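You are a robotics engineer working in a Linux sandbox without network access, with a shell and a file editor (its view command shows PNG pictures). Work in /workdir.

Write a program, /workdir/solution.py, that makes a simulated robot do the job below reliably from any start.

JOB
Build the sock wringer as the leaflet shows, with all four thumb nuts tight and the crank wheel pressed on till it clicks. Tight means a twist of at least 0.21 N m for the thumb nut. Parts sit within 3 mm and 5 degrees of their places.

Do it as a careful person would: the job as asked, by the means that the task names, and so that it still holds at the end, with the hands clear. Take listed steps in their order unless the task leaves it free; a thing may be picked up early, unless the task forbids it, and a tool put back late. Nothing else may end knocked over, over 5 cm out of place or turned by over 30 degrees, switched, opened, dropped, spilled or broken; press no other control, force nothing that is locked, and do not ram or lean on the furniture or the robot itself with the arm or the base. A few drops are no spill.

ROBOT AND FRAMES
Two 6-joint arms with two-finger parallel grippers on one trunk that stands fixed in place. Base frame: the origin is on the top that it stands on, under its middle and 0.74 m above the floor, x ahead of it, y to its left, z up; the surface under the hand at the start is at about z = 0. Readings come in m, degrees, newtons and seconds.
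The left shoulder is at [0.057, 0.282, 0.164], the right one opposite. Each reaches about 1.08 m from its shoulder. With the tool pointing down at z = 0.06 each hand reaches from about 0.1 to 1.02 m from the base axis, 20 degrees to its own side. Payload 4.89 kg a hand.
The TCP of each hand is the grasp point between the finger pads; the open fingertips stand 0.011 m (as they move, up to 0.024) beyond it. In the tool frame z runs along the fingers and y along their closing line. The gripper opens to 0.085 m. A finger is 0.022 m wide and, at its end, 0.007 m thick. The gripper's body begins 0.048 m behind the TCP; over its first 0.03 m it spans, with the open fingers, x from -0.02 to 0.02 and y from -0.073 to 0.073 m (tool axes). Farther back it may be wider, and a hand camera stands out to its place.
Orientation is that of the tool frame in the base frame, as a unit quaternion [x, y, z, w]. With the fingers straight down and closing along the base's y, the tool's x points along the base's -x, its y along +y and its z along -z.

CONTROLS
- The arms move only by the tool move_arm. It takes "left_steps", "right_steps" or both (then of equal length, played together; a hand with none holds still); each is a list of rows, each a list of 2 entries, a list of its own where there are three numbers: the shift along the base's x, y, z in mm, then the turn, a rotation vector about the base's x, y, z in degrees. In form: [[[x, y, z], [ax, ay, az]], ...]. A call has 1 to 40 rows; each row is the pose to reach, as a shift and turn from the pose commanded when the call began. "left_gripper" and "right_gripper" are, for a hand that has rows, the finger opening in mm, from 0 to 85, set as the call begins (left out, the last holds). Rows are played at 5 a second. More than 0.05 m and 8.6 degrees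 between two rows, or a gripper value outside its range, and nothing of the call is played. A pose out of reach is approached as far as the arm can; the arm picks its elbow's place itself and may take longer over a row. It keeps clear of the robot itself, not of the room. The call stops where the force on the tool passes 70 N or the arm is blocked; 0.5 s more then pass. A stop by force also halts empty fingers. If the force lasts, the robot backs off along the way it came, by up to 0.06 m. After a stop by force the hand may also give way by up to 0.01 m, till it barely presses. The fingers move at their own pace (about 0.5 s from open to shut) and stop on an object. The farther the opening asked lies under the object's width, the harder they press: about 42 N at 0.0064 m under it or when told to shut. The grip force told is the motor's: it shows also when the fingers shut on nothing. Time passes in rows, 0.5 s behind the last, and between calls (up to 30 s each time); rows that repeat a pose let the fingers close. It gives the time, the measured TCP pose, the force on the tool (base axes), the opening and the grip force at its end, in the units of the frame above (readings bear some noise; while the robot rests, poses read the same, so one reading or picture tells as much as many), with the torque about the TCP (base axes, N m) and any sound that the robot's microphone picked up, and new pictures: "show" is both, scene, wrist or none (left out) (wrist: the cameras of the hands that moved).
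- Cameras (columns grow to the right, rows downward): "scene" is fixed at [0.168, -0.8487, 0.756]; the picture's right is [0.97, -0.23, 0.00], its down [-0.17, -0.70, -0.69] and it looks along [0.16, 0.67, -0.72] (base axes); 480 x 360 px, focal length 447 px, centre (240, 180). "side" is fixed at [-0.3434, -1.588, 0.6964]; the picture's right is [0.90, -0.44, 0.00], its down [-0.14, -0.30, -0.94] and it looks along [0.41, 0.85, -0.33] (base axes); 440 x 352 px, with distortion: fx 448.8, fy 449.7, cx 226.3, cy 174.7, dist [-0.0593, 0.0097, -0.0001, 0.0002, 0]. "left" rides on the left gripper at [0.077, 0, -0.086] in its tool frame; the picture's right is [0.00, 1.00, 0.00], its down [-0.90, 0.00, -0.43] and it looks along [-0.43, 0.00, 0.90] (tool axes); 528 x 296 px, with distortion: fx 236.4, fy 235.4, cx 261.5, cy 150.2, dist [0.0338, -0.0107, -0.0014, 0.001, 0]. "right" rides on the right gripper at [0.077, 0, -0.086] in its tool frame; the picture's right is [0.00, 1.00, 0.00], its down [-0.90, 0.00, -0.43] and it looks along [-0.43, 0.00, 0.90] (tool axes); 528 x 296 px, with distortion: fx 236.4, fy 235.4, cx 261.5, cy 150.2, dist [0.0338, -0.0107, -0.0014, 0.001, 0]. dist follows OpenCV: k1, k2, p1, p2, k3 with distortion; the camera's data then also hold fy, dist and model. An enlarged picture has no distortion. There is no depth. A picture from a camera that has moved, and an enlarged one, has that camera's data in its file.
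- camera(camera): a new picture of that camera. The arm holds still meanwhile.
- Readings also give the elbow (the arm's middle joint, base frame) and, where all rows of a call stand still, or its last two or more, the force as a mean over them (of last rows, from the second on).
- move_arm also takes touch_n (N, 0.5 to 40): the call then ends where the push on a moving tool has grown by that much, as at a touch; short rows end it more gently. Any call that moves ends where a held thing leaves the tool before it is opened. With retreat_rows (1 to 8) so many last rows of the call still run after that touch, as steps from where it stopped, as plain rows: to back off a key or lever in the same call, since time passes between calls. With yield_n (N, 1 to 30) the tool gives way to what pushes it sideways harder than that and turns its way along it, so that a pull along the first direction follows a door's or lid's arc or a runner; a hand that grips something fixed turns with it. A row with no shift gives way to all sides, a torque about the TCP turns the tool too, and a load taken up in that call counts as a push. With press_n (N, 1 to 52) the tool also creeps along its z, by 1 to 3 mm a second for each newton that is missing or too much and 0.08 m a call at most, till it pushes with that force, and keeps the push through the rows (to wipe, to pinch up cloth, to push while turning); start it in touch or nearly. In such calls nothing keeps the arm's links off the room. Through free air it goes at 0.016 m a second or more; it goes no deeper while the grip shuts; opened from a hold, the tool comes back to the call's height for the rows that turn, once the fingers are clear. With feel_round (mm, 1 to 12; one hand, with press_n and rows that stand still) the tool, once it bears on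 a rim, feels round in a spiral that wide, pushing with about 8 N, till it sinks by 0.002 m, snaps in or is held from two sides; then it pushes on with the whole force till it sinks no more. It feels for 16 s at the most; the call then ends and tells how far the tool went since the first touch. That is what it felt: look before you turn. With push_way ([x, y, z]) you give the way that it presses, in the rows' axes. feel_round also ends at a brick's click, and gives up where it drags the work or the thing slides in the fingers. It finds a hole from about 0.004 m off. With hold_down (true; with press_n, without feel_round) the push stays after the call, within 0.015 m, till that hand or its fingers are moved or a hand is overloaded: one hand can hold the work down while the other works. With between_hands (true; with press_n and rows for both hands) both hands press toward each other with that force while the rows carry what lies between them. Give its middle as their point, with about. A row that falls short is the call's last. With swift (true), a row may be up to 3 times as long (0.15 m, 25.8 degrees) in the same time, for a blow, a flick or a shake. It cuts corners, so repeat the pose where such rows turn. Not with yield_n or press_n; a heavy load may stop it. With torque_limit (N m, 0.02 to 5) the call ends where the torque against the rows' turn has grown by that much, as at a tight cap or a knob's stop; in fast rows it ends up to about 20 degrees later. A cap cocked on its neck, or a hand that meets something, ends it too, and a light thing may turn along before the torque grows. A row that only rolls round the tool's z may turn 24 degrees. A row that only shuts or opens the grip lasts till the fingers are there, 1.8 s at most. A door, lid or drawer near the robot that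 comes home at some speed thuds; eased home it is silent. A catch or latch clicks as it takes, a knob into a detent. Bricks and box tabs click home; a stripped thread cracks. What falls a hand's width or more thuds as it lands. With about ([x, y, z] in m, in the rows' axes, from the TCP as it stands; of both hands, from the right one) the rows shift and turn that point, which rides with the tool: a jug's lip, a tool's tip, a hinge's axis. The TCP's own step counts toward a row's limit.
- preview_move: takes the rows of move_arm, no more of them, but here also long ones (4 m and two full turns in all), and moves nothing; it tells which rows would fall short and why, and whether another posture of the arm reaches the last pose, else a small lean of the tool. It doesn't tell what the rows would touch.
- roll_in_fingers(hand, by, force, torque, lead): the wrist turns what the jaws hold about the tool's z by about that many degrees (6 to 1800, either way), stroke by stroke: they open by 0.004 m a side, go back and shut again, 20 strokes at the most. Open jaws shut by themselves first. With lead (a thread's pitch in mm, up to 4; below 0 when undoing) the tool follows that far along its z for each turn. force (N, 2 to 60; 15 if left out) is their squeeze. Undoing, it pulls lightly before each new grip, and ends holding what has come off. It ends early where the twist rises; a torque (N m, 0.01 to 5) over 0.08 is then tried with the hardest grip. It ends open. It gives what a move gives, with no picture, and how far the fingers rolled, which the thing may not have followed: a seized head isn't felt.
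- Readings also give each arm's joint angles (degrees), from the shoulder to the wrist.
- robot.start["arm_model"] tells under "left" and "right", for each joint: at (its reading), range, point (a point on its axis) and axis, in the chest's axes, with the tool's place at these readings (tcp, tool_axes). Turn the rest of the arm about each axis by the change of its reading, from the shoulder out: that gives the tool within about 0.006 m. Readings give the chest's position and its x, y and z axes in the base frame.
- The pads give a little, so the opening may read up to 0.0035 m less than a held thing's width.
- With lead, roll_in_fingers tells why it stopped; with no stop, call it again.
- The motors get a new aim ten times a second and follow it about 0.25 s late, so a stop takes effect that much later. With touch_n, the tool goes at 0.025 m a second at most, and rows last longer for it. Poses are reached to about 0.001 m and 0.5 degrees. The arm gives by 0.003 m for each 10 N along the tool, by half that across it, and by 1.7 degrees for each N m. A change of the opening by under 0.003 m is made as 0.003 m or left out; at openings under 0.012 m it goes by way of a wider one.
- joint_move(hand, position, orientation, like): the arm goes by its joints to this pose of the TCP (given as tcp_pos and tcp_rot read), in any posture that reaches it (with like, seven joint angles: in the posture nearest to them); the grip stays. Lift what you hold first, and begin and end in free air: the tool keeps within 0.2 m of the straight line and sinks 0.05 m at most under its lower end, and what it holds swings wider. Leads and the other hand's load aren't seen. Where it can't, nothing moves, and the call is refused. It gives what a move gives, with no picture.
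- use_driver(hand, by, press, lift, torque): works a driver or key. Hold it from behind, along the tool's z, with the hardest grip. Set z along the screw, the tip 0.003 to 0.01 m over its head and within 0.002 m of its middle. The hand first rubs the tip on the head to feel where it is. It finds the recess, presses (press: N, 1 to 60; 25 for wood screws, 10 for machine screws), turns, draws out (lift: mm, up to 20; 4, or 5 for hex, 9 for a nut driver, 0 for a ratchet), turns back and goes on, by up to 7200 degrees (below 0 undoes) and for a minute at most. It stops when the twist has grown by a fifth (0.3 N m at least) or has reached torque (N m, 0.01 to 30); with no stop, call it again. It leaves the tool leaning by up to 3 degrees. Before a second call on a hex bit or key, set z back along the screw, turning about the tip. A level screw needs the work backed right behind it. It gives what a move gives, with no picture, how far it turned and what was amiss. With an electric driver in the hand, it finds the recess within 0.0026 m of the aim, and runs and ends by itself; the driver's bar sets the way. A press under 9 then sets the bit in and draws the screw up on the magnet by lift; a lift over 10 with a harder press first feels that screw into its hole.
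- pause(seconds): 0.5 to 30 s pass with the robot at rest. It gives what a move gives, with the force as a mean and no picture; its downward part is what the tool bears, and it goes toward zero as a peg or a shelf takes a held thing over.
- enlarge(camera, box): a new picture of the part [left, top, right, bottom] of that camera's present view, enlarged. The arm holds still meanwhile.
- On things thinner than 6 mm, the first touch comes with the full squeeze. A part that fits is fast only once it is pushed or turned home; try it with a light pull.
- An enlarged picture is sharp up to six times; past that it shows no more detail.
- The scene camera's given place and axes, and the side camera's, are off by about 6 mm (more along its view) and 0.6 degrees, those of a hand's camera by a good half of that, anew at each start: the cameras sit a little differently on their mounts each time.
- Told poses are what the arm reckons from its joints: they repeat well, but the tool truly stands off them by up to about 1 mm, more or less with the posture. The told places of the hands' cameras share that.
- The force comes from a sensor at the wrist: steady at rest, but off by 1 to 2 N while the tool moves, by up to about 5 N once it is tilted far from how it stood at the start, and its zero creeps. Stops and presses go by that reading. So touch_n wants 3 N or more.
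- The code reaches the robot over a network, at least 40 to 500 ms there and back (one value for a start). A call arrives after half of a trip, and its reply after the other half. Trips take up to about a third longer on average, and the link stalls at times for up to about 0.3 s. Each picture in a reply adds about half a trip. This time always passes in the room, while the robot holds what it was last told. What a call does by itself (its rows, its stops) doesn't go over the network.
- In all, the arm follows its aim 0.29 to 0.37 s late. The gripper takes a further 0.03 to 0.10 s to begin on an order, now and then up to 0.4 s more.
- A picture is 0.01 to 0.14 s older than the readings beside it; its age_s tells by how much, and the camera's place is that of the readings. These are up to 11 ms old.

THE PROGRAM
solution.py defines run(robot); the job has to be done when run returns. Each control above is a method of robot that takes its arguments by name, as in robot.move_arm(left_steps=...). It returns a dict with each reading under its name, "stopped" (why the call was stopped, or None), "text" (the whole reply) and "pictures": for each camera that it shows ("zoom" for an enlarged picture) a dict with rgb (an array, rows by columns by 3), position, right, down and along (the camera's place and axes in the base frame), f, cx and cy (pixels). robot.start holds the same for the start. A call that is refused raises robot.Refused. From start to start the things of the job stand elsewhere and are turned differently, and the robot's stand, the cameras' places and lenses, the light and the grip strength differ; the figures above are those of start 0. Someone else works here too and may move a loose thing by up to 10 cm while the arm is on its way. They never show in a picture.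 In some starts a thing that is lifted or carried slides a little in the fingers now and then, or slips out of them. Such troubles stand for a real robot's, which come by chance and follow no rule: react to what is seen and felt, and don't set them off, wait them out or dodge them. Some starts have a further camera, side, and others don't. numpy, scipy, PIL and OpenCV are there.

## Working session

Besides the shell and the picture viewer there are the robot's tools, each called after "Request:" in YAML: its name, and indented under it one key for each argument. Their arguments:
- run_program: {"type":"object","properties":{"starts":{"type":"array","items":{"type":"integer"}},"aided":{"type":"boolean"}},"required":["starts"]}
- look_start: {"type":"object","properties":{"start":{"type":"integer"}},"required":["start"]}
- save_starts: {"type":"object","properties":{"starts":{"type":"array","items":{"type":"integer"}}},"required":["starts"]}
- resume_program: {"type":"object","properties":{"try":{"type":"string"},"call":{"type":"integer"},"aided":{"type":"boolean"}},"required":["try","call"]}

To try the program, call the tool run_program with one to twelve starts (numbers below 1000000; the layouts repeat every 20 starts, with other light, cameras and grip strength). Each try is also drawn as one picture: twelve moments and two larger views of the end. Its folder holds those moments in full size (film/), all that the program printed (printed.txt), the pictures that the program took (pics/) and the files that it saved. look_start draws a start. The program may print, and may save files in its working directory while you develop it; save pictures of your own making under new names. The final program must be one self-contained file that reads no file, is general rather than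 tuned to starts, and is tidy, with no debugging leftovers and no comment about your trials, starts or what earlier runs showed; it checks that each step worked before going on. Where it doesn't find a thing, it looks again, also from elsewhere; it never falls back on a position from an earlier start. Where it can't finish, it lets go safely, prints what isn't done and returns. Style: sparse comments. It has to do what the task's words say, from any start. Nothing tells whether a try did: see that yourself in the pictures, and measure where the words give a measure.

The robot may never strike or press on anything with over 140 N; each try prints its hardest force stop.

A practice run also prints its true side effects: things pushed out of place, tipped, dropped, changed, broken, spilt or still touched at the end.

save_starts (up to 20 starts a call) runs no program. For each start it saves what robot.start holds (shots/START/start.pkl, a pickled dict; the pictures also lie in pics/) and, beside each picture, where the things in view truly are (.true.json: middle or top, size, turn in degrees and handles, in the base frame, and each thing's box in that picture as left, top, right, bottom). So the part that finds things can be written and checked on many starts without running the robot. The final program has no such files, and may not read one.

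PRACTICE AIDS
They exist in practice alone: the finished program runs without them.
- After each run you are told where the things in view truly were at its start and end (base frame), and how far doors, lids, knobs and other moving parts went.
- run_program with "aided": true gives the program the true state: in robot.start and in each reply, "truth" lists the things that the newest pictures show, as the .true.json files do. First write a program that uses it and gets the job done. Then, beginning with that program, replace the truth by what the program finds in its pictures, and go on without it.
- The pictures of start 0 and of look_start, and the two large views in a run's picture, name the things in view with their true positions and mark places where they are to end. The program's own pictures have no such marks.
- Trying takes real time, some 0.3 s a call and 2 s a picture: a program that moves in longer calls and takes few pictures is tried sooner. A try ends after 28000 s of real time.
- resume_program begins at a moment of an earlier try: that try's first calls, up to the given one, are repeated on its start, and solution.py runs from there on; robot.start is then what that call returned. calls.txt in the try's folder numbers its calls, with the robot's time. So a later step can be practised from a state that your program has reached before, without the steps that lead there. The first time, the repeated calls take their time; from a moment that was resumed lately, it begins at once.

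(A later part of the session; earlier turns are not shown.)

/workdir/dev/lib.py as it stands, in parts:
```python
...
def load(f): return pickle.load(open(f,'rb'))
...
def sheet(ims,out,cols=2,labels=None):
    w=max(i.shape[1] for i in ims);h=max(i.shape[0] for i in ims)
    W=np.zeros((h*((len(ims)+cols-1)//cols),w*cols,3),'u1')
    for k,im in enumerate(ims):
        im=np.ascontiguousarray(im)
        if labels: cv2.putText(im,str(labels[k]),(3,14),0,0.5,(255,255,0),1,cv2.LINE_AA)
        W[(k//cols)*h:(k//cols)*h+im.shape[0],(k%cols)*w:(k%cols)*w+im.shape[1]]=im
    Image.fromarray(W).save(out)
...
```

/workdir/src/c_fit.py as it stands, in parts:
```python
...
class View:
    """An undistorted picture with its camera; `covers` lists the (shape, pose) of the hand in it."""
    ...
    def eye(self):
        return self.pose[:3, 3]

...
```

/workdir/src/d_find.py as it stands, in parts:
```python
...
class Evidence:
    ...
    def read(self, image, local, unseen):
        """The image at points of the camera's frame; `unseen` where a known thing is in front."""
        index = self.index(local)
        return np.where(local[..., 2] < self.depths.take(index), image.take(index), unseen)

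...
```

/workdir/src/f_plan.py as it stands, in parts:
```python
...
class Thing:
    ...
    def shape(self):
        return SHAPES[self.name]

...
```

Request:
run_program:
  starts: [141,142,145,147,148,150,152,154,159,140,158,146]

```text
start 141: the program ran to its end; ended at 2022 s after 934 calls; force stops 0; side effects: none; picture: runs/039_start141/film.png
truly, at the start (base frame, m): wringer base middle [0.389, -0.146, 0.069], turned 89.0 degrees; bearing block middle [0.425, 0.279, 0.027], turned -128.0 degrees; rubber spring middle [0.293, 0.136, 0.016], turned -120.0 degrees; bearing block middle [0.457, 0.195, 0.027], turned -68.0 degrees; rubber spring middle [0.294, 0.186, 0.016], turned 93.0 degrees; bearing block middle [0.413, 0.132, 0.027], turned 106.0 degrees; rubber spring middle [0.362, 0.293, 0.008], turned -178.0 degrees; bearing block middle [0.445, 0.074, 0.027], turned -90.0 degrees; rubber spring middle [0.33, 0.012, 0.008], turned 8.0 degrees; keeper plate middle [0.319, 0.264, 0.013], turned -5.0 degrees; keeper plate middle [0.345, 0.095, 0.013], turned 0.0 degrees; lower roller middle [0.222, -0.425, 0.026], turned -180.0 degrees; drive roller middle [0.29, -0.433, 0.026], turned -180.0 degrees; top bridge middle [0.378, -0.425, 0.019], turned -90.0 degrees; drip tray middle [0.477, -0.385, 0.013], turned -90.0 degrees; thumb nut middle [0.05, 0.129, 0.008], turned 19.0 degrees
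truly, at the end (base frame, m): wringer base middle [0.388, -0.146, 0.069], turned 88.0 degrees; bearing block middle [0.385, -0.226, 0.071], turned -92.0 degrees; rubber spring middle [0.419, -0.066, 0.108], turned -177.0 degrees; bearing block middle [0.39, -0.065, 0.071], turned -91.0 degrees; rubber spring middle [0.361, -0.066, 0.108], turned 59.0 degrees; bearing block middle [0.386, -0.225, 0.034], turned 89.0 degrees; rubber spring middle [0.415, -0.227, 0.108], turned 156.0 degrees; bearing block middle [0.391, -0.066, 0.034], turned -91.0 degrees; rubber spring middle [0.357, -0.225, 0.108], turned 35.0 degrees; keeper plate middle [0.385, -0.226, 0.095], turned -92.0 degrees; keeper plate middle [0.39, -0.066, 0.095], turned -92.0 degrees; lower roller middle [0.388, -0.145, 0.046], turned -2.0 degrees; drive roller middle [0.388, -0.138, 0.083], turned 178.0 degrees; top bridge middle [0.388, -0.145, 0.127], turned -92.0 degrees; drip tray middle [0.387, -0.147, 0.021], turned -92.0 degrees; thumb nut middle [0.357, -0.225, 0.133], turned 14.0 degrees
Setback with the thumb nuts: the nut did not go into its place.
The wringer is built: four nuts are tight and the crank has clicked.

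start 142: the program ran to its end; ended at 1970 s after 828 calls; force stops 0; side effects: none; picture: runs/039_start142/film.png
truly, at the start (base frame, m): wringer base middle [0.396, -0.067, 0.069], turned 90.0 degrees; bearing block middle [0.39, 0.393, 0.025], turned 160.0 degrees; rubber spring middle [0.318, 0.378, 0.016], turned -180.0 degrees; bearing block middle [0.464, 0.407, 0.009], turned -79.0 degrees; rubber spring middle [0.432, 0.263, 0.016], turned -10.0 degrees; bearing block middle [0.445, 0.228, 0.027], turned -90.0 degrees; rubber spring middle [0.353, 0.261, 0.016], turned 102.0 degrees; bearing block middle [0.421, 0.147, 0.027], turned -42.0 degrees; rubber spring middle [0.306, 0.245, 0.016], turned 141.0 degrees; keeper plate middle [0.311, 0.333, 0.013], turned -72.0 degrees; keeper plate middle [0.345, 0.195, 0.013], turned 0.0 degrees; lower roller middle [0.222, -0.325, 0.026], turned 180.0 degrees; drive roller middle [0.29, -0.333, 0.026], turned 180.0 degrees; top bridge middle [0.378, -0.325, 0.019], turned -90.0 degrees; drip tray middle [0.509, -0.316, 0.013], turned -10.0 degrees; thumb nut middle [0.228, 0.356, 0.016], turned 26.0 degrees
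truly, at the end (base frame, m): wringer base middle [0.394, -0.067, 0.069], turned 90.0 degrees; bearing block middle [0.394, 0.012, 0.071], turned 91.0 degrees; rubber spring middle [0.366, -0.148, 0.108], turned 114.0 degrees; bearing block middle [0.395, -0.148, 0.071], turned 90.0 degrees; rubber spring middle [0.365, 0.013, 0.108], turned -86.0 degrees; bearing block middle [0.394, 0.013, 0.034], turned -89.0 degrees; rubber spring middle [0.422, 0.013, 0.108], turned 59.0 degrees; bearing block middle [0.396, -0.148, 0.034], turned -89.0 degrees; rubber spring middle [0.424, -0.148, 0.108], turned 112.0 degrees; keeper plate middle [0.394, 0.013, 0.095], turned -90.0 degrees; keeper plate middle [0.394, -0.148, 0.095], turned -90.0 degrees; top bridge middle [0.394, -0.068, 0.127], turned -90.0 degrees; drip tray middle [0.394, -0.068, 0.021], turned 90.0 degrees; thumb nut middle [0.366, -0.148, 0.133], turned 0.0 degrees; thumb nut middle [0.424, -0.147, 0.133], turned -148.0 degrees; thumb nut middle [0.365, 0.012, 0.133], turned -127.0 degrees
Setback with the crank wheel: the crank is not where it was.
The wringer is built: four nuts are tight and the crank has clicked.

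start 145: the program ran to its end; ended at 2249 s after 983 calls; force stops 0; side effects: none; picture: runs/039_start145/film.png
truly, at the start (base frame, m): wringer base middle [0.345, -0.13, 0.069], turned -90.0 degrees; bearing block middle [0.445, 0.236, 0.027], turned -90.0 degrees; rubber spring middle [0.325, 0.161, 0.016], turned -154.0 degrees; bearing block middle [0.396, 0.18, 0.027], turned -96.0 degrees; rubber spring middle [0.362, 0.221, 0.016], turned -149.0 degrees; bearing block middle [0.443, 0.117, 0.027], turned 77.0 degrees; rubber spring middle [0.325, 0.213, 0.016], turned -85.0 degrees; bearing block middle [0.469, 0.031, 0.027], turned -132.0 degrees; rubber spring middle [0.273, 0.236, 0.016], turned -104.0 degrees; keeper plate middle [0.395, 0.286, 0.012], turned 115.0 degrees; keeper plate middle [0.345, 0.095, 0.013], turned 0.0 degrees; lower roller middle [0.222, -0.425, 0.026], turned 180.0 degrees; drive roller middle [0.29, -0.433, 0.026], turned 180.0 degrees; top bridge middle [0.378, -0.425, 0.019], turned -90.0 degrees; drip tray middle [0.477, -0.385, 0.013], turned -90.0 degrees; thumb nut middle [0.049, 0.215, 0.008], turned 7.0 degrees
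truly, at the end (base frame, m): wringer base middle [0.344, -0.133, 0.069], turned -90.0 degrees; bearing block middle [0.344, -0.053, 0.034], turned -90.0 degrees; rubber spring middle [0.373, -0.053, 0.108], turned 145.0 degrees; bearing block middle [0.345, -0.053, 0.071], turned -90.0 degrees; rubber spring middle [0.316, -0.053, 0.108], turned 149.0 degrees; bearing block middle [0.344, -0.213, 0.071], turned 89.0 degrees; rubber spring middle [0.373, -0.214, 0.108], turned -114.0 degrees; bearing block middle [0.344, -0.213, 0.034], turned -91.0 degrees; rubber spring middle [0.315, -0.213, 0.108], turned -119.0 degrees; keeper plate middle [0.344, -0.213, 0.095], turned 90.0 degrees; keeper plate middle [0.345, -0.053, 0.095], turned -90.0 degrees; lower roller middle [0.344, -0.133, 0.046], turned 0.0 degrees; drive roller middle [0.345, -0.125, 0.083], turned 179.0 degrees; top bridge middle [0.345, -0.134, 0.127], turned -90.0 degrees; drip tray middle [0.345, -0.133, 0.021], turned -90.0 degrees; thumb nut middle [0.373, -0.213, 0.133], turned 0.0 degrees
Setback with the drip tray: the part slipped out of the fingers.
Setback with the keeper plates: the part slipped out of the fingers.
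Setback with the thumb nuts: the part slipped out of the fingers.
Setback with the crank's click: a pose was out of reach.
The wringer is built: four nuts are tight and the crank has clicked.

start 147: the program ran to its end; ended at 2793 s after 1134 calls; force stops 0; side effects: none; picture: runs/039_start147/film.png
truly, at the start (base frame, m): wringer base middle [0.394, -0.117, 0.069], turned -116.0 degrees; bearing block middle [0.492, 0.253, 0.027], turned 74.0 degrees; rubber spring middle [0.279, 0.242, 0.016], turned -90.0 degrees; bearing block middle [0.41, 0.192, 0.027], turned 86.0 degrees; rubber spring middle [0.279, 0.184, 0.016], turned -90.0 degrees; bearing block middle [0.417, 0.131, 0.027], turned -71.0 degrees; rubber spring middle [0.423, 0.25, 0.016], turned -101.0 degrees; bearing block middle [0.445, 0.074, 0.027], turned -90.0 degrees; rubber spring middle [0.402, 0.041, 0.016], turned -161.0 degrees; keeper plate middle [0.252, 0.29, 0.01], turned 78.0 degrees; keeper plate middle [0.345, 0.095, 0.013], turned 0.0 degrees; lower roller middle [0.222, -0.425, 0.026], turned -180.0 degrees; drive roller middle [0.29, -0.433, 0.026], turned -180.0 degrees; top bridge middle [0.378, -0.425, 0.019], turned -90.0 degrees; drip tray middle [0.477, -0.385, 0.013], turned -90.0 degrees; thumb nut middle [0.234, 0.232, 0.016], turned 103.0 degrees
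truly, at the end (base frame, m): wringer base middle [0.393, -0.117, 0.069], turned -116.0 degrees; bearing block middle [0.427, -0.044, 0.034], turned 64.0 degrees; rubber spring middle [0.385, -0.201, 0.108], turned -126.0 degrees; bearing block middle [0.358, -0.189, 0.034], turned 64.0 degrees; rubber spring middle [0.332, -0.176, 0.108], turned -121.0 degrees; bearing block middle [0.428, -0.046, 0.071], turned -116.0 degrees; rubber spring middle [0.402, -0.032, 0.108], turned 138.0 degrees; bearing block middle [0.358, -0.189, 0.071], turned -116.0 degrees; rubber spring middle [0.454, -0.058, 0.108], turned 157.0 degrees; keeper plate middle [0.358, -0.189, 0.095], turned 64.0 degrees; keeper plate middle [0.428, -0.045, 0.095], turned -115.0 degrees; lower roller middle [0.393, -0.116, 0.046], turned 155.0 degrees; drive roller middle [0.397, -0.11, 0.083], turned -26.0 degrees; top bridge middle [0.394, -0.116, 0.127], turned 64.0 degrees; drip tray middle [0.393, -0.117, 0.021], turned -116.0 degrees; thumb nut middle [0.332, -0.176, 0.133], turned 36.0 degrees
Setback with the drip tray: the part slipped out of the fingers.
Setback with the upper blocks: the part slipped out of the fingers.
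Setback with the upper blocks: a pose was out of reach.
Setback with the keeper plates: no clear way was found.
Setback with the springs: the part slipped out of the fingers.
Setback with the thumb nuts: the part slipped out of the fingers.
The wringer is built: four nuts are tight and the crank has clicked.

start 148: the program ran to its end; ended at 1911 s after 861 calls; force stops 0; side effects: none; picture: runs/039_start148/film.png
truly, at the start (base frame, m): wringer base middle [0.368, -0.097, 0.069], turned 69.0 degrees; bearing block middle [0.453, 0.321, 0.027], turned -97.0 degrees; rubber spring middle [0.301, 0.317, 0.016], turned 118.0 degrees; bearing block middle [0.417, 0.227, 0.027], turned 83.0 degrees; rubber spring middle [0.493, 0.254, 0.016], turned 164.0 degrees; bearing block middle [0.445, 0.178, 0.027], turned -90.0 degrees; rubber spring middle [0.483, 0.071, 0.008], turned 144.0 degrees; bearing block middle [0.422, 0.081, 0.027], turned 139.0 degrees; rubber spring middle [0.279, 0.118, 0.016], turned -90.0 degrees; keeper plate middle [0.322, 0.235, 0.013], turned -104.0 degrees; keeper plate middle [0.345, 0.145, 0.013], turned 0.0 degrees; lower roller middle [0.222, -0.375, 0.026], turned 180.0 degrees; drive roller middle [0.29, -0.383, 0.026], turned 180.0 degrees; top bridge middle [0.378, -0.375, 0.019], turned -90.0 degrees; drip tray middle [0.477, -0.335, 0.013], turned -90.0 degrees; thumb nut middle [0.241, 0.287, 0.016], turned 66.0 degrees
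truly, at the end (base frame, m): wringer base middle [0.367, -0.097, 0.069], turned 69.0 degrees; bearing block middle [0.339, -0.172, 0.034], turned -111.0 degrees; rubber spring middle [0.312, -0.161, 0.108], turned 64.0 degrees; bearing block middle [0.397, -0.022, 0.034], turned 69.0 degrees; rubber spring middle [0.424, -0.032, 0.108], turned 76.0 degrees; bearing block middle [0.397, -0.022, 0.071], turned -111.0 degrees; rubber spring middle [0.365, -0.182, 0.108], turned -174.0 degrees; bearing block middle [0.339, -0.171, 0.071], turned 69.0 degrees; rubber spring middle [0.369, -0.012, 0.108], turned -141.0 degrees; keeper plate middle [0.339, -0.171, 0.095], turned -111.0 degrees; keeper plate middle [0.396, -0.022, 0.095], turned -111.0 degrees; lower roller middle [0.368, -0.097, 0.046], turned -21.0 degrees; drive roller middle [0.371, -0.089, 0.083], turned 159.0 degrees; top bridge middle [0.368, -0.097, 0.127], turned -111.0 degrees; drip tray middle [0.367, -0.096, 0.021], turned -111.0 degrees; thumb nut middle [0.312, -0.161, 0.133], turned -12.0 degrees
Setback with the upper blocks: the part slipped out of the fingers.
Setback with the thumb nuts: the nut was not gripped.
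The wringer is built: four nuts are tight and the crank has clicked.

start 150: the program ran to its end; ended at 1858 s after 846 calls; force stops 0; side effects: none; picture: runs/039_start150/film.png
truly, at the start (base frame, m): wringer base middle [0.399, -0.151, 0.069], turned -99.0 degrees; bearing block middle [0.44, 0.205, 0.027], turned -5.0 degrees; rubber spring middle [0.489, 0.036, 0.016], turned -20.0 degrees; bearing block middle [0.435, 0.276, 0.027], turned 100.0 degrees; rubber spring middle [0.279, 0.184, 0.016], turned -90.0 degrees; bearing block middle [0.445, 0.128, 0.027], turned -90.0 degrees; rubber spring middle [0.279, 0.126, 0.016], turned -90.0 degrees; bearing block middle [0.403, 0.037, 0.027], turned -175.0 degrees; rubber spring middle [0.279, 0.068, 0.016], turned -90.0 degrees; keeper plate middle [0.369, 0.2, 0.013], turned 137.0 degrees; keeper plate middle [0.345, 0.095, 0.013], turned 0.0 degrees; lower roller middle [0.222, -0.425, 0.026], turned 180.0 degrees; drive roller middle [0.29, -0.433, 0.026], turned 180.0 degrees; top bridge middle [0.378, -0.425, 0.019], turned -90.0 degrees; drip tray middle [0.477, -0.385, 0.013], turned -90.0 degrees; thumb nut middle [0.226, 0.279, 0.016], turned 79.0 degrees
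truly, at the end (base frame, m): wringer base middle [0.398, -0.151, 0.069], turned -99.0 degrees; bearing block middle [0.411, -0.071, 0.071], turned 81.0 degrees; rubber spring middle [0.44, -0.076, 0.108], turned -78.0 degrees; bearing block middle [0.385, -0.23, 0.071], turned 81.0 degrees; rubber spring middle [0.414, -0.235, 0.108], turned -119.0 degrees; bearing block middle [0.411, -0.072, 0.034], turned -99.0 degrees; rubber spring middle [0.356, -0.225, 0.108], turned -115.0 degrees; bearing block middle [0.385, -0.229, 0.034], turned 81.0 degrees; rubber spring middle [0.382, -0.066, 0.108], turned -144.0 degrees; keeper plate middle [0.411, -0.071, 0.095], turned 81.0 degrees; keeper plate middle [0.385, -0.229, 0.095], turned -99.0 degrees; lower roller middle [0.398, -0.15, 0.046], turned 171.0 degrees; drive roller middle [0.399, -0.142, 0.083], turned -9.0 degrees; top bridge middle [0.398, -0.151, 0.127], turned -99.0 degrees; drip tray middle [0.398, -0.151, 0.021], turned -99.0 degrees; thumb nut middle [0.357, -0.225, 0.133], turned 39.0 degrees
Setback with the thumb nuts: the part slipped out of the fingers.
Setback with the thumb nuts: the part slipped out of the fingers.
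The wringer is built: four nuts are tight and the crank has clicked.

start 152: the program ran to its end; ended at 1376 s after 1085 calls; force stops 0; side effects: none; picture: runs/039_start152/film.png
truly, at the start (base frame, m): wringer base middle [0.342, 0.017, 0.069], turned -92.0 degrees; bearing block middle [0.485, 0.437, 0.026], turned 160.0 degrees; rubber spring middle [0.366, 0.169, 0.011], turned -173.0 degrees; bearing block middle [0.471, 0.338, 0.027], turned 95.0 degrees; rubber spring middle [0.236, 0.439, 0.008], turned 80.0 degrees; bearing block middle [0.445, 0.278, 0.027], turned -90.0 degrees; rubber spring middle [0.344, 0.372, 0.016], turned 151.0 degrees; bearing block middle [0.444, 0.175, 0.026], turned 149.0 degrees; rubber spring middle [0.406, 0.247, 0.016], turned 174.0 degrees; keeper plate middle [0.31, 0.315, 0.013], turned -180.0 degrees; keeper plate middle [0.345, 0.245, 0.013], turned 0.0 degrees; lower roller middle [0.222, -0.275, 0.026], turned 180.0 degrees; drive roller middle [0.29, -0.283, 0.026], turned 180.0 degrees; top bridge middle [0.378, -0.275, 0.019], turned -90.0 degrees; drip tray middle [0.477, -0.235, 0.013], turned -90.0 degrees; thumb nut middle [0.223, 0.395, 0.016], turned -90.0 degrees
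truly, at the end (base frame, m): 
Setback with the springs: the part slipped out of the fingers.
Setback with the top bridge: the part slipped out of the fingers.
Setback with the top bridge: no way to take the bridge was found.
Setback with the top bridge: no way to take the bridge was found.
Setback with the top bridge: no way to take the bridge was found.
Setback with the top bridge: no way to take the bridge was found.
Setback with the top bridge: no way to take the bridge was found.
Setback with the top bridge: no way to take the bridge was found.
Setback with the top bridge: no way to take the bridge was found.
Setback with the top bridge: no way to take the bridge was found.
Setback with the top bridge: no way to take the bridge was found.
Setback with the top bridge: no way to take the bridge was found.
Setback with the top bridge: no way to take the bridge was found.
Stopped: the top bridge could not be fitted. Not done: top bridge, thumb nuts, crank wheel, crank's click.

start 154: the program ran to its end; ended at 2033 s after 853 calls; force stops 0; side effects: none; picture: runs/039_start154/film.png
truly, at the start (base frame, m): wringer base middle [0.345, -0.03, 0.069], turned -90.0 degrees; bearing block middle [0.464, 0.364, 0.027], turned 120.0 degrees; rubber spring middle [0.4, 0.389, 0.008], turned -5.0 degrees; bearing block middle [0.445, 0.282, 0.027], turned -90.0 degrees; rubber spring middle [0.285, 0.333, 0.016], turned 172.0 degrees; bearing block middle [0.445, 0.228, 0.027], turned -90.0 degrees; rubber spring middle [0.405, 0.114, 0.008], turned 1.0 degrees; bearing block middle [0.445, 0.174, 0.027], turned -90.0 degrees; rubber spring middle [0.33, 0.278, 0.016], turned 176.0 degrees; keeper plate middle [0.371, 0.341,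 0.013], turned -95.0 degrees; keeper plate middle [0.345, 0.195, 0.013], turned 0.0 degrees; lower roller middle [0.222, -0.325, 0.026], turned 180.0 degrees; drive roller middle [0.29, -0.333, 0.026], turned 180.0 degrees; top bridge middle [0.378, -0.325, 0.019], turned -90.0 degrees; drip tray middle [0.477, -0.285, 0.013], turned -90.0 degrees; thumb nut middle [0.236, 0.366, 0.016], turned 16.0 degrees
truly, at the end (base frame, m): wringer base middle [0.345, -0.031, 0.069], turned -91.0 degrees; bearing block middle [0.345, 0.05, 0.034], turned 89.0 degrees; rubber spring middle [0.374, -0.111, 0.108], turned -142.0 degrees; bearing block middle [0.344, -0.111, 0.034], turned -91.0 degrees; rubber spring middle [0.317, 0.05, 0.108], turned 157.0 degrees; bearing block middle [0.344, -0.111, 0.071], turned -91.0 degrees; rubber spring middle [0.314, -0.11, 0.108], turned -68.0 degrees; bearing block middle [0.346, 0.049, 0.071], turned -91.0 degrees; rubber spring middle [0.374, 0.049, 0.108], turned 146.0 degrees; keeper plate middle [0.345, -0.111, 0.095], turned -90.0 degrees; keeper plate middle [0.345, 0.049, 0.095], turned -91.0 degrees; lower roller middle [0.344, -0.031, 0.046], turned -1.0 degrees; drive roller middle [0.345, -0.023, 0.083], turned 180.0 degrees; top bridge middle [0.345, -0.031, 0.127], turned -91.0 degrees; drip tray middle [0.345, -0.031, 0.021], turned -91.0 degrees; thumb nut middle [0.373, -0.111, 0.133], turned -23.0 degrees
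Setback with the keeper plates: the plate was not gripped.
The wringer is built: four nuts are tight and the crank has clicked.

start 159: the program ran to its end; ended at 1855 s after 821 calls; force stops 0; side effects: none; picture: runs/039_start159/film.png
truly, at the start (base frame, m): wringer base middle [0.345, -0.038, 0.069], turned -93.0 degrees; bearing block middle [0.489, 0.362, 0.027], turned -140.0 degrees; rubber spring middle [0.274, 0.376, 0.016], turned -28.0 degrees; bearing block middle [0.38, 0.272, 0.027], turned 178.0 degrees; rubber spring middle [0.432, 0.134, 0.016], turned 136.0 degrees; bearing block middle [0.445, 0.228, 0.027], turned -90.0 degrees; rubber spring middle [0.329, 0.265, 0.016], turned -20.0 degrees; bearing block middle [0.445, 0.174, 0.027], turned -90.0 degrees; rubber spring middle [0.274, 0.339, 0.016], turned 116.0 degrees; keeper plate middle [0.391, 0.345, 0.013], turned -102.0 degrees; keeper plate middle [0.345, 0.195, 0.013], turned 0.0 degrees; lower roller middle [0.222, -0.325, 0.026], turned 180.0 degrees; drive roller middle [0.29, -0.333, 0.026], turned 180.0 degrees; top bridge middle [0.378, -0.303, 0.019], turned -90.0 degrees; drip tray middle [0.501, -0.333, 0.013], turned 110.0 degrees; thumb nut middle [0.171, 0.371, 0.008], turned -169.0 degrees
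truly, at the end (base frame, m): wringer base middle [0.344, -0.038, 0.069], turned -92.0 degrees; bearing block middle [0.347, 0.041, 0.071], turned -92.0 degrees; bearing block middle [0.34, -0.118, 0.071], turned -92.0 degrees; bearing block middle [0.341, -0.118, 0.034], turned -92.0 degrees; rubber spring middle [0.377, 0.041, 0.108], turned -53.0 degrees; bearing block middle [0.347, 0.041, 0.034], turned -92.0 degrees; keeper plate middle [0.341, -0.118, 0.095], turned -92.0 degrees; keeper plate middle [0.348, 0.041, 0.095], turned -93.0 degrees; lower roller middle [0.343, -0.039, 0.046], turned -2.0 degrees; drive roller middle [0.344, -0.03, 0.083], turned 178.0 degrees; top bridge middle [0.344, -0.039, 0.127], turned -92.0 degrees; drip tray middle [0.344, -0.039, 0.021], turned -92.0 degrees; thumb nut middle [0.37, -0.12, 0.133], turned -31.0 degrees; thumb nut middle [0.312, -0.117, 0.133], turned -142.0 degrees; thumb nut middle [0.376, 0.04, 0.133], turned -130.0 degrees; thumb nut middle [0.318, 0.043, 0.133], turned -110.0 degrees
Setback with the drip tray: the part slipped out of the fingers.
The wringer is built: four nuts are tight and the crank has clicked.

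start 140: the program ran to its end; ended at 2026 s after 962 calls; force stops 0; side effects: none; picture: runs/039_start140/film.png
truly, at the start (base frame, m): wringer base middle [0.34, -0.141, 0.069], turned -83.0 degrees; bearing block middle [0.411, 0.268, 0.027], turned 64.0 degrees; rubber spring middle [0.31, 0.208, 0.016], turned 0.0 degrees; bearing block middle [0.445, 0.182, 0.027], turned -90.0 degrees; rubber spring middle [0.305, 0.116, 0.016], turned 79.0 degrees; bearing block middle [0.425, 0.131, 0.027], turned 120.0 degrees; rubber spring middle [0.382, 0.192, 0.016], turned 9.0 degrees; bearing block middle [0.445, 0.074, 0.027], turned -90.0 degrees; rubber spring middle [0.48, 0.279, 0.016], turned -107.0 degrees; keeper plate middle [0.332, 0.282, 0.013], turned -2.0 degrees; keeper plate middle [0.345, 0.095, 0.013], turned 0.0 degrees; lower roller middle [0.222, -0.425, 0.026], turned 180.0 degrees; drive roller middle [0.29, -0.433, 0.026], turned 180.0 degrees; top bridge middle [0.378, -0.425, 0.019], turned -90.0 degrees; drip tray middle [0.477, -0.385, 0.013], turned -90.0 degrees; thumb nut middle [0.223, 0.245, 0.016], turned -90.0 degrees
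truly, at the end (base frame, m): wringer base middle [0.339, -0.137, 0.069], turned -83.0 degrees; bearing block middle [0.348, -0.217, 0.071], turned -83.0 degrees; rubber spring middle [0.32, -0.22, 0.108], turned -22.0 degrees; bearing block middle [0.329, -0.058, 0.071], turned -83.0 degrees; rubber spring middle [0.377, -0.214, 0.108], turned 57.0 degrees; bearing block middle [0.348, -0.216, 0.034], turned 97.0 degrees; rubber spring middle [0.358, -0.054, 0.108], turned -60.0 degrees; bearing block middle [0.329, -0.058, 0.034], turned -83.0 degrees; rubber spring middle [0.3, -0.062, 0.108], turned 168.0 degrees; keeper plate middle [0.349, -0.217, 0.095], turned -83.0 degrees; keeper plate middle [0.33, -0.058, 0.095], turned -83.0 degrees; lower roller middle [0.339, -0.137, 0.046], turned 7.0 degrees; drive roller middle [0.34, -0.146, 0.083], turned 7.0 degrees; top bridge middle [0.339, -0.137, 0.127], turned -83.0 degrees; drip tray middle [0.338, -0.138, 0.021], turned -83.0 degrees; thumb nut middle [0.358, -0.054, 0.133], turned -88.0 degrees
Setback with the springs: the spring was not gripped.
Setback with the top bridge: the part slipped out of the fingers.
Setback with the thumb nuts: the part slipped out of the fingers.
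Setback with the thumb nuts: the part slipped out of the fingers.
The wringer is built: four nuts are tight and the crank has clicked.

start 158: the program ran to its end; ended at 1933 s after 876 calls; force stops 0; side effects: none; picture: runs/039_start158/film.png
truly, at the start (base frame, m): wringer base middle [0.344, -0.135, 0.069], turned -86.0 degrees; bearing block middle [0.445, 0.236, 0.027], turned -90.0 degrees; rubber spring middle [0.291, 0.291, 0.011], turned 101.0 degrees; bearing block middle [0.462, 0.182, 0.027], turned -107.0 degrees; rubber spring middle [0.369, 0.294, 0.008], turned -178.0 degrees; bearing block middle [0.445, 0.128, 0.027], turned -90.0 degrees; rubber spring middle [0.31, 0.213, 0.016], turned -151.0 degrees; bearing block middle [0.429, 0.054, 0.027], turned -55.0 degrees; rubber spring middle [0.304, 0.175, 0.016], turned 131.0 degrees; keeper plate middle [0.345, 0.215, 0.013], turned 0.0 degrees; keeper plate middle [0.345, 0.095, 0.013], turned 0.0 degrees; lower roller middle [0.222, -0.425, 0.026], turned 180.0 degrees; drive roller middle [0.29, -0.433, 0.026], turned 180.0 degrees; top bridge middle [0.378, -0.425, 0.019], turned -90.0 degrees; drip tray middle [0.477, -0.385, 0.013], turned -90.0 degrees; thumb nut middle [0.223, 0.245, 0.016], turned -90.0 degrees
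truly, at the end (base frame, m): wringer base middle [0.344, -0.134, 0.069], turned -86.0 degrees; bearing block middle [0.339, -0.054, 0.034], turned -86.0 degrees; rubber spring middle [0.378, -0.212, 0.108], turned 109.0 degrees; bearing block middle [0.338, -0.055, 0.071], turned -86.0 degrees; rubber spring middle [0.32, -0.216, 0.108], turned 116.0 degrees; bearing block middle [0.348, -0.214, 0.071], turned -87.0 degrees; rubber spring middle [0.367, -0.052, 0.108], turned 164.0 degrees; bearing block middle [0.349, -0.215, 0.034], turned -86.0 degrees; rubber spring middle [0.309, -0.056, 0.108], turned 119.0 degrees; keeper plate middle [0.349, -0.214, 0.095], turned -86.0 degrees; keeper plate middle [0.338, -0.055, 0.095], turned -86.0 degrees; lower roller middle [0.344, -0.135, 0.046], turned 4.0 degrees; drive roller middle [0.343, -0.125, 0.083], turned -176.0 degrees; top bridge middle [0.343, -0.134, 0.127], turned -86.0 degrees; drip tray middle [0.344, -0.134, 0.021], turned -86.0 degrees; thumb nut middle [0.367, -0.053, 0.133], turned -79.0 degrees
The wringer is built: four nuts are tight and the crank has clicked.

start 146: the program ran to its end; ended at 1950 s after 861 calls; force stops 0; side effects: none; picture: runs/039_start146/film.png
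truly, at the start (base frame, m): wringer base middle [0.342, -0.099, 0.069], turned -89.0 degrees; bearing block middle [0.532, 0.283, 0.009], turned 179.0 degrees; rubber spring middle [0.379, 0.152, 0.016], turned -154.0 degrees; bearing block middle [0.445, 0.182, 0.027], turned -90.0 degrees; rubber spring middle [0.275, 0.276, 0.016], turned -121.0 degrees; bearing block middle [0.445, 0.128, 0.027], turned -90.0 degrees; rubber spring middle [0.38, 0.294, 0.008], turned 4.0 degrees; bearing block middle [0.463, 0.038, 0.027], turned 90.0 degrees; rubber spring middle [0.284, 0.223, 0.016], turned 63.0 degrees; keeper plate middle [0.36, 0.218, 0.013], turned 26.0 degrees; keeper plate middle [0.345, 0.095, 0.013], turned 0.0 degrees; lower roller middle [0.222, -0.425, 0.026], turned 180.0 degrees; drive roller middle [0.29, -0.433, 0.026], turned 180.0 degrees; top bridge middle [0.378, -0.425, 0.019], turned -90.0 degrees; drip tray middle [0.477, -0.385, 0.013], turned -90.0 degrees; thumb nut middle [0.125, 0.284, 0.008], turned 104.0 degrees
truly, at the end (base frame, m): wringer base middle [0.341, -0.101, 0.069], turned -89.0 degrees; bearing block middle [0.344, -0.181, 0.071], turned -88.0 degrees; rubber spring middle [0.309, -0.022, 0.108], turned 132.0 degrees; bearing block middle [0.339, -0.021, 0.034], turned -89.0 degrees; rubber spring middle [0.372, -0.181, 0.108], turned -160.0 degrees; bearing block middle [0.339, -0.021, 0.071], turned -89.0 degrees; rubber spring middle [0.314, -0.182, 0.108], turned -35.0 degrees; bearing block middle [0.343, -0.181, 0.034], turned 91.0 degrees; rubber spring middle [0.368, -0.02, 0.108], turned 33.0 degrees; keeper plate middle [0.343, -0.181, 0.095], turned -89.0 degrees; keeper plate middle [0.34,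 -0.021, 0.095], turned -90.0 degrees; lower roller middle [0.341, -0.1, 0.046], turned -179.0 degrees; drive roller middle [0.341, -0.092, 0.083], turned -179.0 degrees; top bridge middle [0.341, -0.102, 0.127], turned -89.0 degrees; drip tray middle [0.342, -0.101, 0.021], turned -89.0 degrees; thumb nut middle [0.372, -0.181, 0.133], turned -138.0 degrees
The wringer is built: four nuts are tight and the crank has clicked.
```

```bash
cd /workdir && cmp solution.py final_039.py && ls runs/039_start152 runs/039_start152/film && ls runs/039_start152/pics | wc -l && ls runs/039_start152/pics | tail -4
```

```text
runs/039_start152:
calls.txt
film
film.png
pics
printed.txt
solution.py

runs/039_start152/film:
00_0s.png
01_34s.png
02_98s.png
03_144s.png
04_219s.png
05_311s.png
06_479s.png
07_658s.png
08_873s.png
09_1021s.png
10_1195s.png
11_1376s.png
1098
996_zoom.json
996_zoom.png
997_zoom.json
997_zoom.png
```

View /workdir/runs/039_start152/film.png

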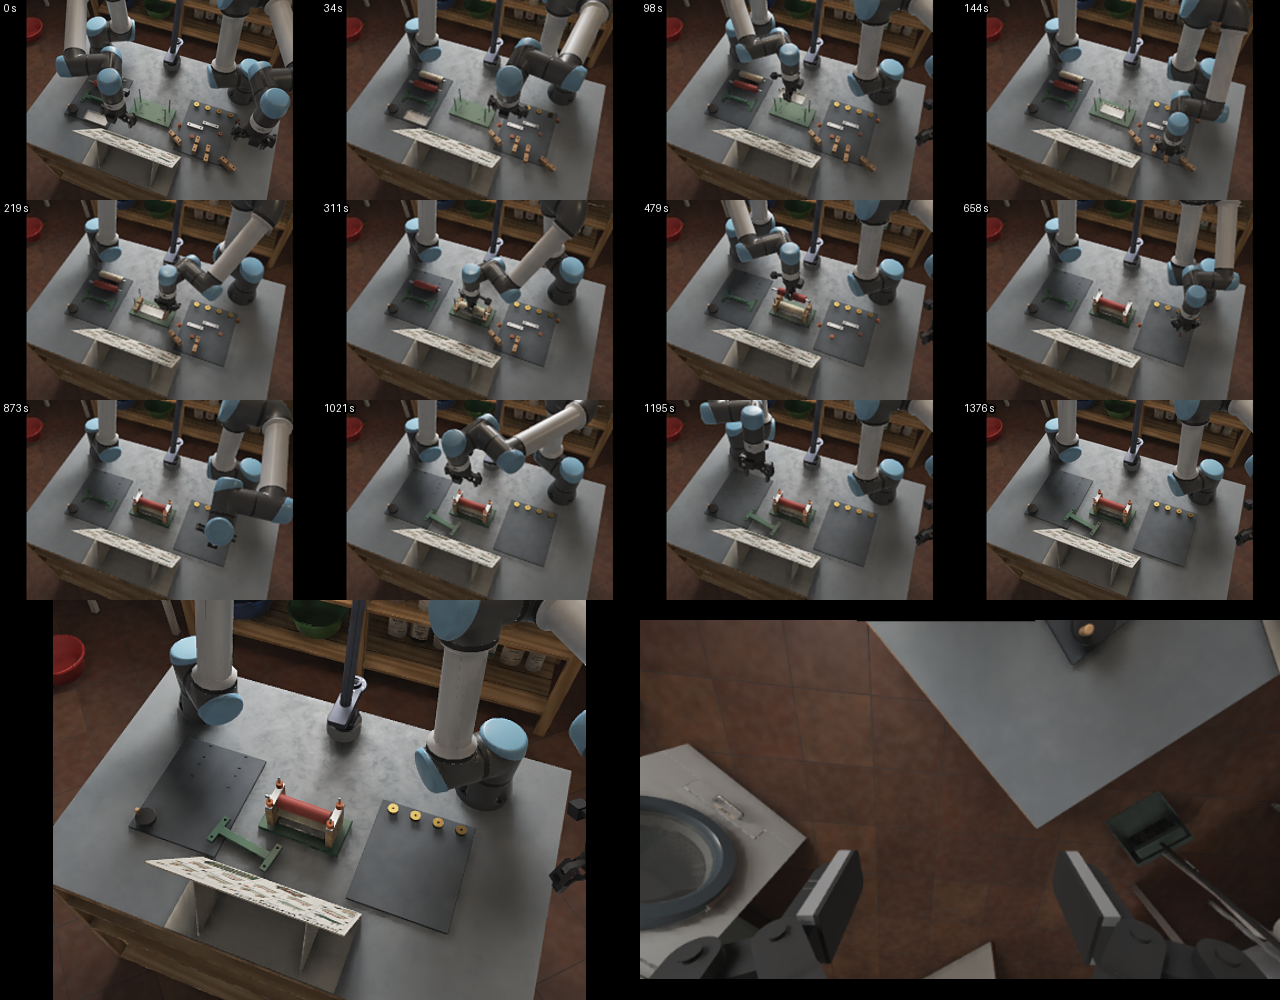

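```bash
cd /workdir && cat > dev/fin.py <<'EOF'
"""views of a final-build try, stitched from its enlargements"""
exec(open('/workdir/dev/lib.py').read())
import json
def looks(run):
    d=glob.glob(f'/workdir/runs/{run}*')[0]; calls=[l.split() for l in open(d+'/calls.txt') if l[0].isdigit()]
    groups=[];cur=[]
    for c in calls:
        if c[-1]=='enlarge': cur.append((int(c[0]),float(c[1])))
        elif cur: groups.append(cur); cur=[]
    if cur: groups.append(cur)
    return d,groups
def tile(d,n):
    j=json.load(open(f'{d}/pics/{n:03d}_zoom.json')); j['rgb']=np.array(Image.open(f'{d}/pics/{n:03d}_zoom.png').convert('RGB')); return j
EOF
python3 - <<'EOF'
exec(open('/workdir/dev/fin.py').read())
d,g=looks('039_start152'); print(len(g)); print([(x[0][0],x[0][1],len(x)) for x in g if 900<x[0][1]<1080])
print(open(d+'/pics/997_zoom.json').read()[:700]); print([l for l in open(d+'/calls.txt') if l.startswith(('996 ','997 ','998 ','999 '))])
EOF
```

```text
165
[(631, 903.1, 2), (634, 904.6, 4), (644, 923.1, 6), (653, 935.2, 2), (657, 938.4, 2), (672, 970.7, 6), (681, 982.0, 4), (687, 986.0, 4), (693, 990.0, 4), (699, 994.0, 4), (705, 1003.6, 2), (709, 1007.2, 2), (714, 1022.7, 6), (723, 1033.6, 4), (729, 1037.6, 4), (735, 1041.8, 4), (741, 1045.8, 4), (748, 1055.5, 6), (757, 1066.2, 4), (763, 1070.2, 4), (769, 1074.3, 4), (775, 1078.2, 4)]
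{"position": [0.5408, -0.1045, 0.4209], "right": [-0.0007, 1.0, 0.0011], "down": [0.9997, 0.0007, -0.024], "along": [-0.024, 0.0011, -0.9997], "f": 698.6, "cx": 30.0, "cy": 177.9, "age_s": 0.096}
['996 1294.0 s enlarge\n', '997 1294.2 s enlarge\n', '998 1294.5 s enlarge\n', '999 1296.8 s move_arm\n']
```

```bash
cd /workdir && python3 - <<'EOF'
exec(open('/workdir/dev/fin.py').read())
d,g=looks('039_start152'); ims=[];lab=[]
for x in g:
    if x[0][0] in (657,672,699,705,709,723):
        v=View([tile(d,n) for n,_ in x],np.eye(4)); im=(255*(v.rgb/255.)**0.75).astype('u1'); s=min(620/im.shape[1],400/im.shape[0])
        ims.append(cv2.resize(im,None,fx=s,fy=s,interpolation=cv2.INTER_AREA)); lab.append('%d %.0fs'%x[0])
sheet(ims,'pics/b152.png',2,lab)
EOF
sed -n 655,715p runs/039_start152/calls.txt | grep -v enlarge | tr '\n' ';'
```

```text
655 937.2 s move_arm;656 938.3 s pause;659 942.1 s preview_move;660 943.6 s move_arm;661 945.4 s move_arm;662 946.9 s move_arm;663 950.0 s move_arm;664 951.5 s move_arm;665 953.7 s move_arm;666 956.8 s move_arm;667 958.3 s move_arm;668 960.5 s move_arm;669 965.3 s move_arm;670 969.5 s move_arm;671 970.6 s pause;678 976.4 s move_arm;679 980.5 s move_arm;680 981.9 s pause;685 984.8 s move_arm;686 985.9 s pause;691 988.8 s move_arm;692 989.9 s pause;697 992.7 s move_arm;698 993.9 s pause;703 1002.3 s move_arm;704 1003.5 s pause;707 1006.0 s move_arm;708 1007.1 s pause;711 1017.2 s move_arm;712 1021.4 s move_arm;713 1022.5 s pause;Traceback (most recent call last):
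  File "<stdin>", line 5, in <module>
  File "<string>", line 13, in tile
FileNotFoundError: [Errno 2] No such file or directory: '/workdir/runs/039_start152/pics/658_zoom.json'
```

View /workdir/pics/b152.png

```text
The path /workdir/pics/b152.png does not exist. Please provide a valid path.
```

```bash
cd /workdir && ls runs/039_start152/pics | grep png | sort -n | awk -F_ '$1>=640 && $1<=715' | tr '\n' ' '; echo; sed -n 640,660p runs/039_start152/calls.txt | tr '\n' ';'
```

```text
641_zoom.png 642_zoom.png 643_zoom.png 644_zoom.png 647_zoom.png 648_zoom.png 649_zoom.png 650_zoom.png 654_zoom.png 655_zoom.png 656_zoom.png 657_zoom.png 660_zoom.png 661_zoom.png 662_zoom.png 663_zoom.png 666_zoom.png 667_zoom.png 670_zoom.png 671_zoom.png 680_zoom.png 681_zoom.png 683_zoom.png 684_zoom.png 685_zoom.png 686_zoom.png 694_zoom.png 695_zoom.png 696_zoom.png 697_zoom.png 698_zoom.png 699_zoom.png 703_zoom.png 704_zoom.png 707_zoom.png 708_zoom.png 
640 918.0 s move_arm;641 919.5 s move_arm;642 921.9 s move_arm;643 923.0 s pause;644 923.1 s enlarge;645 923.3 s enlarge;646 923.5 s enlarge;647 923.7 s enlarge;648 923.8 s enlarge;649 924.0 s enlarge;650 929.1 s move_arm;651 934.0 s move_arm;652 935.1 s pause;653 935.2 s enlarge;654 935.4 s enlarge;655 937.2 s move_arm;656 938.3 s pause;657 938.4 s enlarge;658 938.6 s enlarge;659 942.1 s preview_move;660 943.6 s move_arm;
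```

```bash
cd /workdir && cat > dev/fin.py <<'EOF'
"""views of a final-build try, stitched from its enlargements"""
exec(open('/workdir/dev/lib.py').read())
import json
def looks(run):
    d=glob.glob(f'/workdir/runs/{run}*')[0]; calls=[l.split() for l in open(d+'/calls.txt') if l[0].isdigit()]
    files=iter(sorted(glob.glob(d+'/pics/*_zoom.png'),key=lambda f:int(os.path.basename(f).split('_')[0])))
    groups=[];cur=[]
    for c in calls:
        if c[-1]=='enlarge': cur.append((int(c[0]),float(c[1]),next(files)))
        elif cur: groups.append(cur); cur=[]
    if cur: groups.append(cur)
    return groups
def tile(f):
    j=json.load(open(f[:-4]+'.json')); j['rgb']=np.array(Image.open(f).convert('RGB')); return j
def fview(x): return View([tile(f) for _,_,f in x],MOUNT)
MOUNT=np.eye(4)
def small(v,w=620,h=400,gamma=0.75):
    im=(255*(v.rgb/255.)**gamma).astype('u1'); s=min(w/im.shape[1],h/im.shape[0]); return cv2.resize(im,None,fx=s,fy=s,interpolation=cv2.INTER_AREA)
EOF
python3 - <<'EOF'
exec(open('/workdir/dev/fin.py').read())
g=[x for x in looks('039_start152') if x[0][0] in (657,672,699,705,709,723)]
sheet([small(fview(x)) for x in g],'pics/b152.png',2,['%d %.0fs'%x[0][:2] for x in g])
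EOF
```

```text
(no output)
```

View /workdir/pics/b152.png

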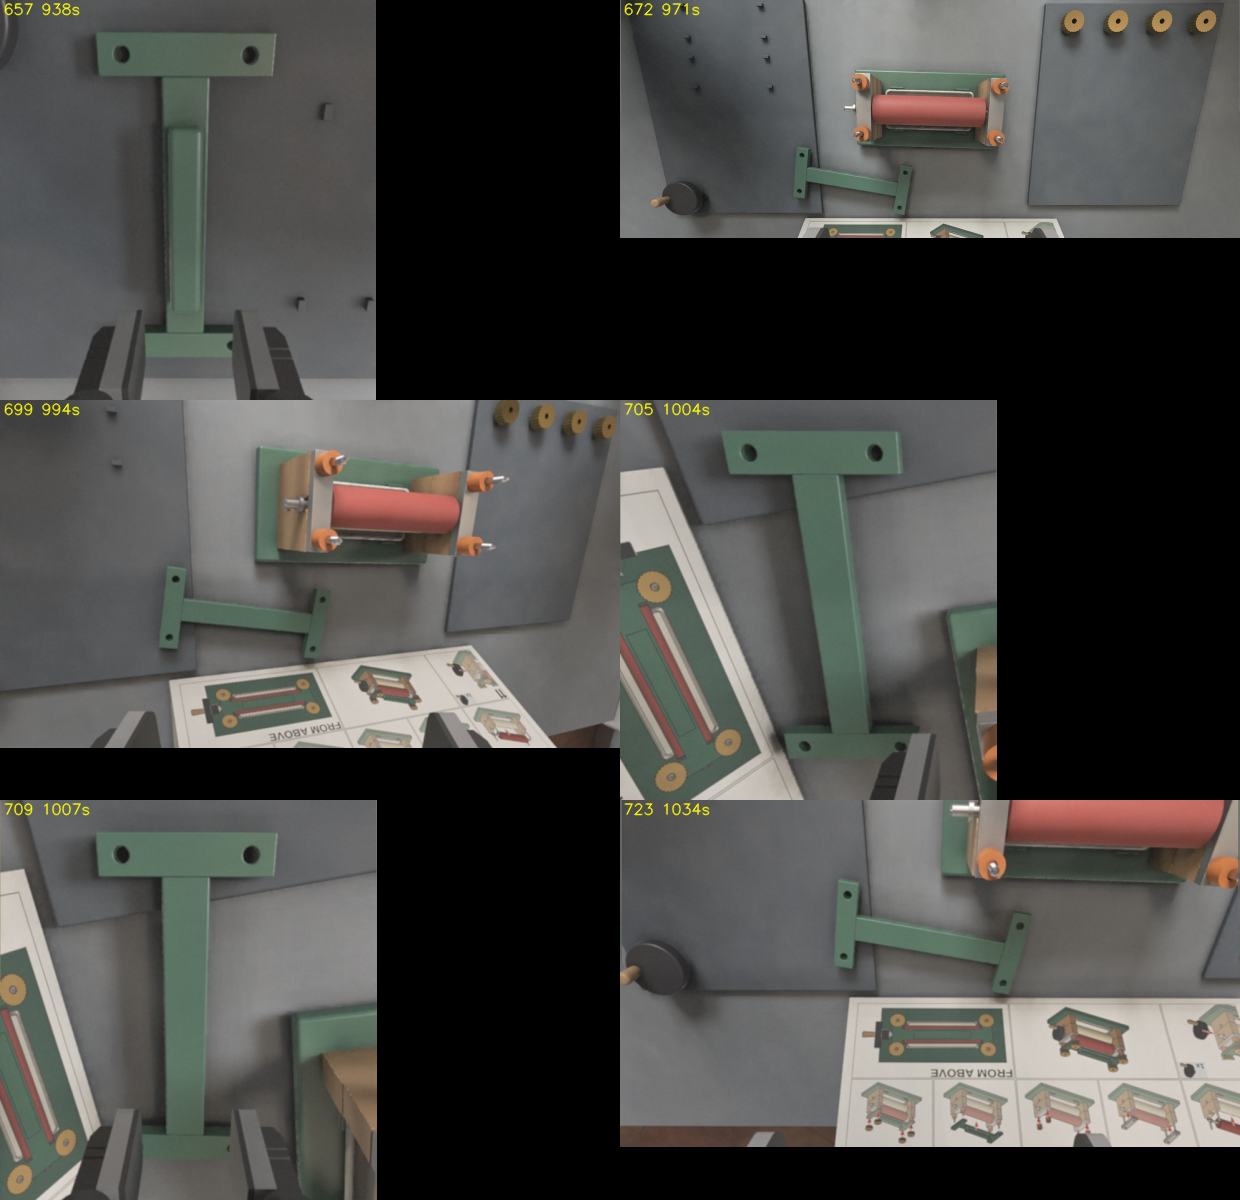

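```bash
cd /workdir && cat > dev/ends2.py <<'EOF'
exec(open('/workdir/dev/fin.py').read())
ims=[];lab=[]
for r in sorted(glob.glob(f'runs/{sys.argv[1]}_*')):
    im=np.array(Image.open(r+'/film.png').convert('RGB'))[600:,53:587]; im=im[110:320,150:430]
    ims.append(cv2.resize((255*(im/255.)**0.75).astype('u1'),None,fx=1.45,fy=1.45,interpolation=cv2.INTER_CUBIC)); lab.append(os.path.basename(r))
sheet(ims,'pics/ends.png',4,lab)
EOF
python3 dev/ends2.py 039
```

```text
(no output)
```

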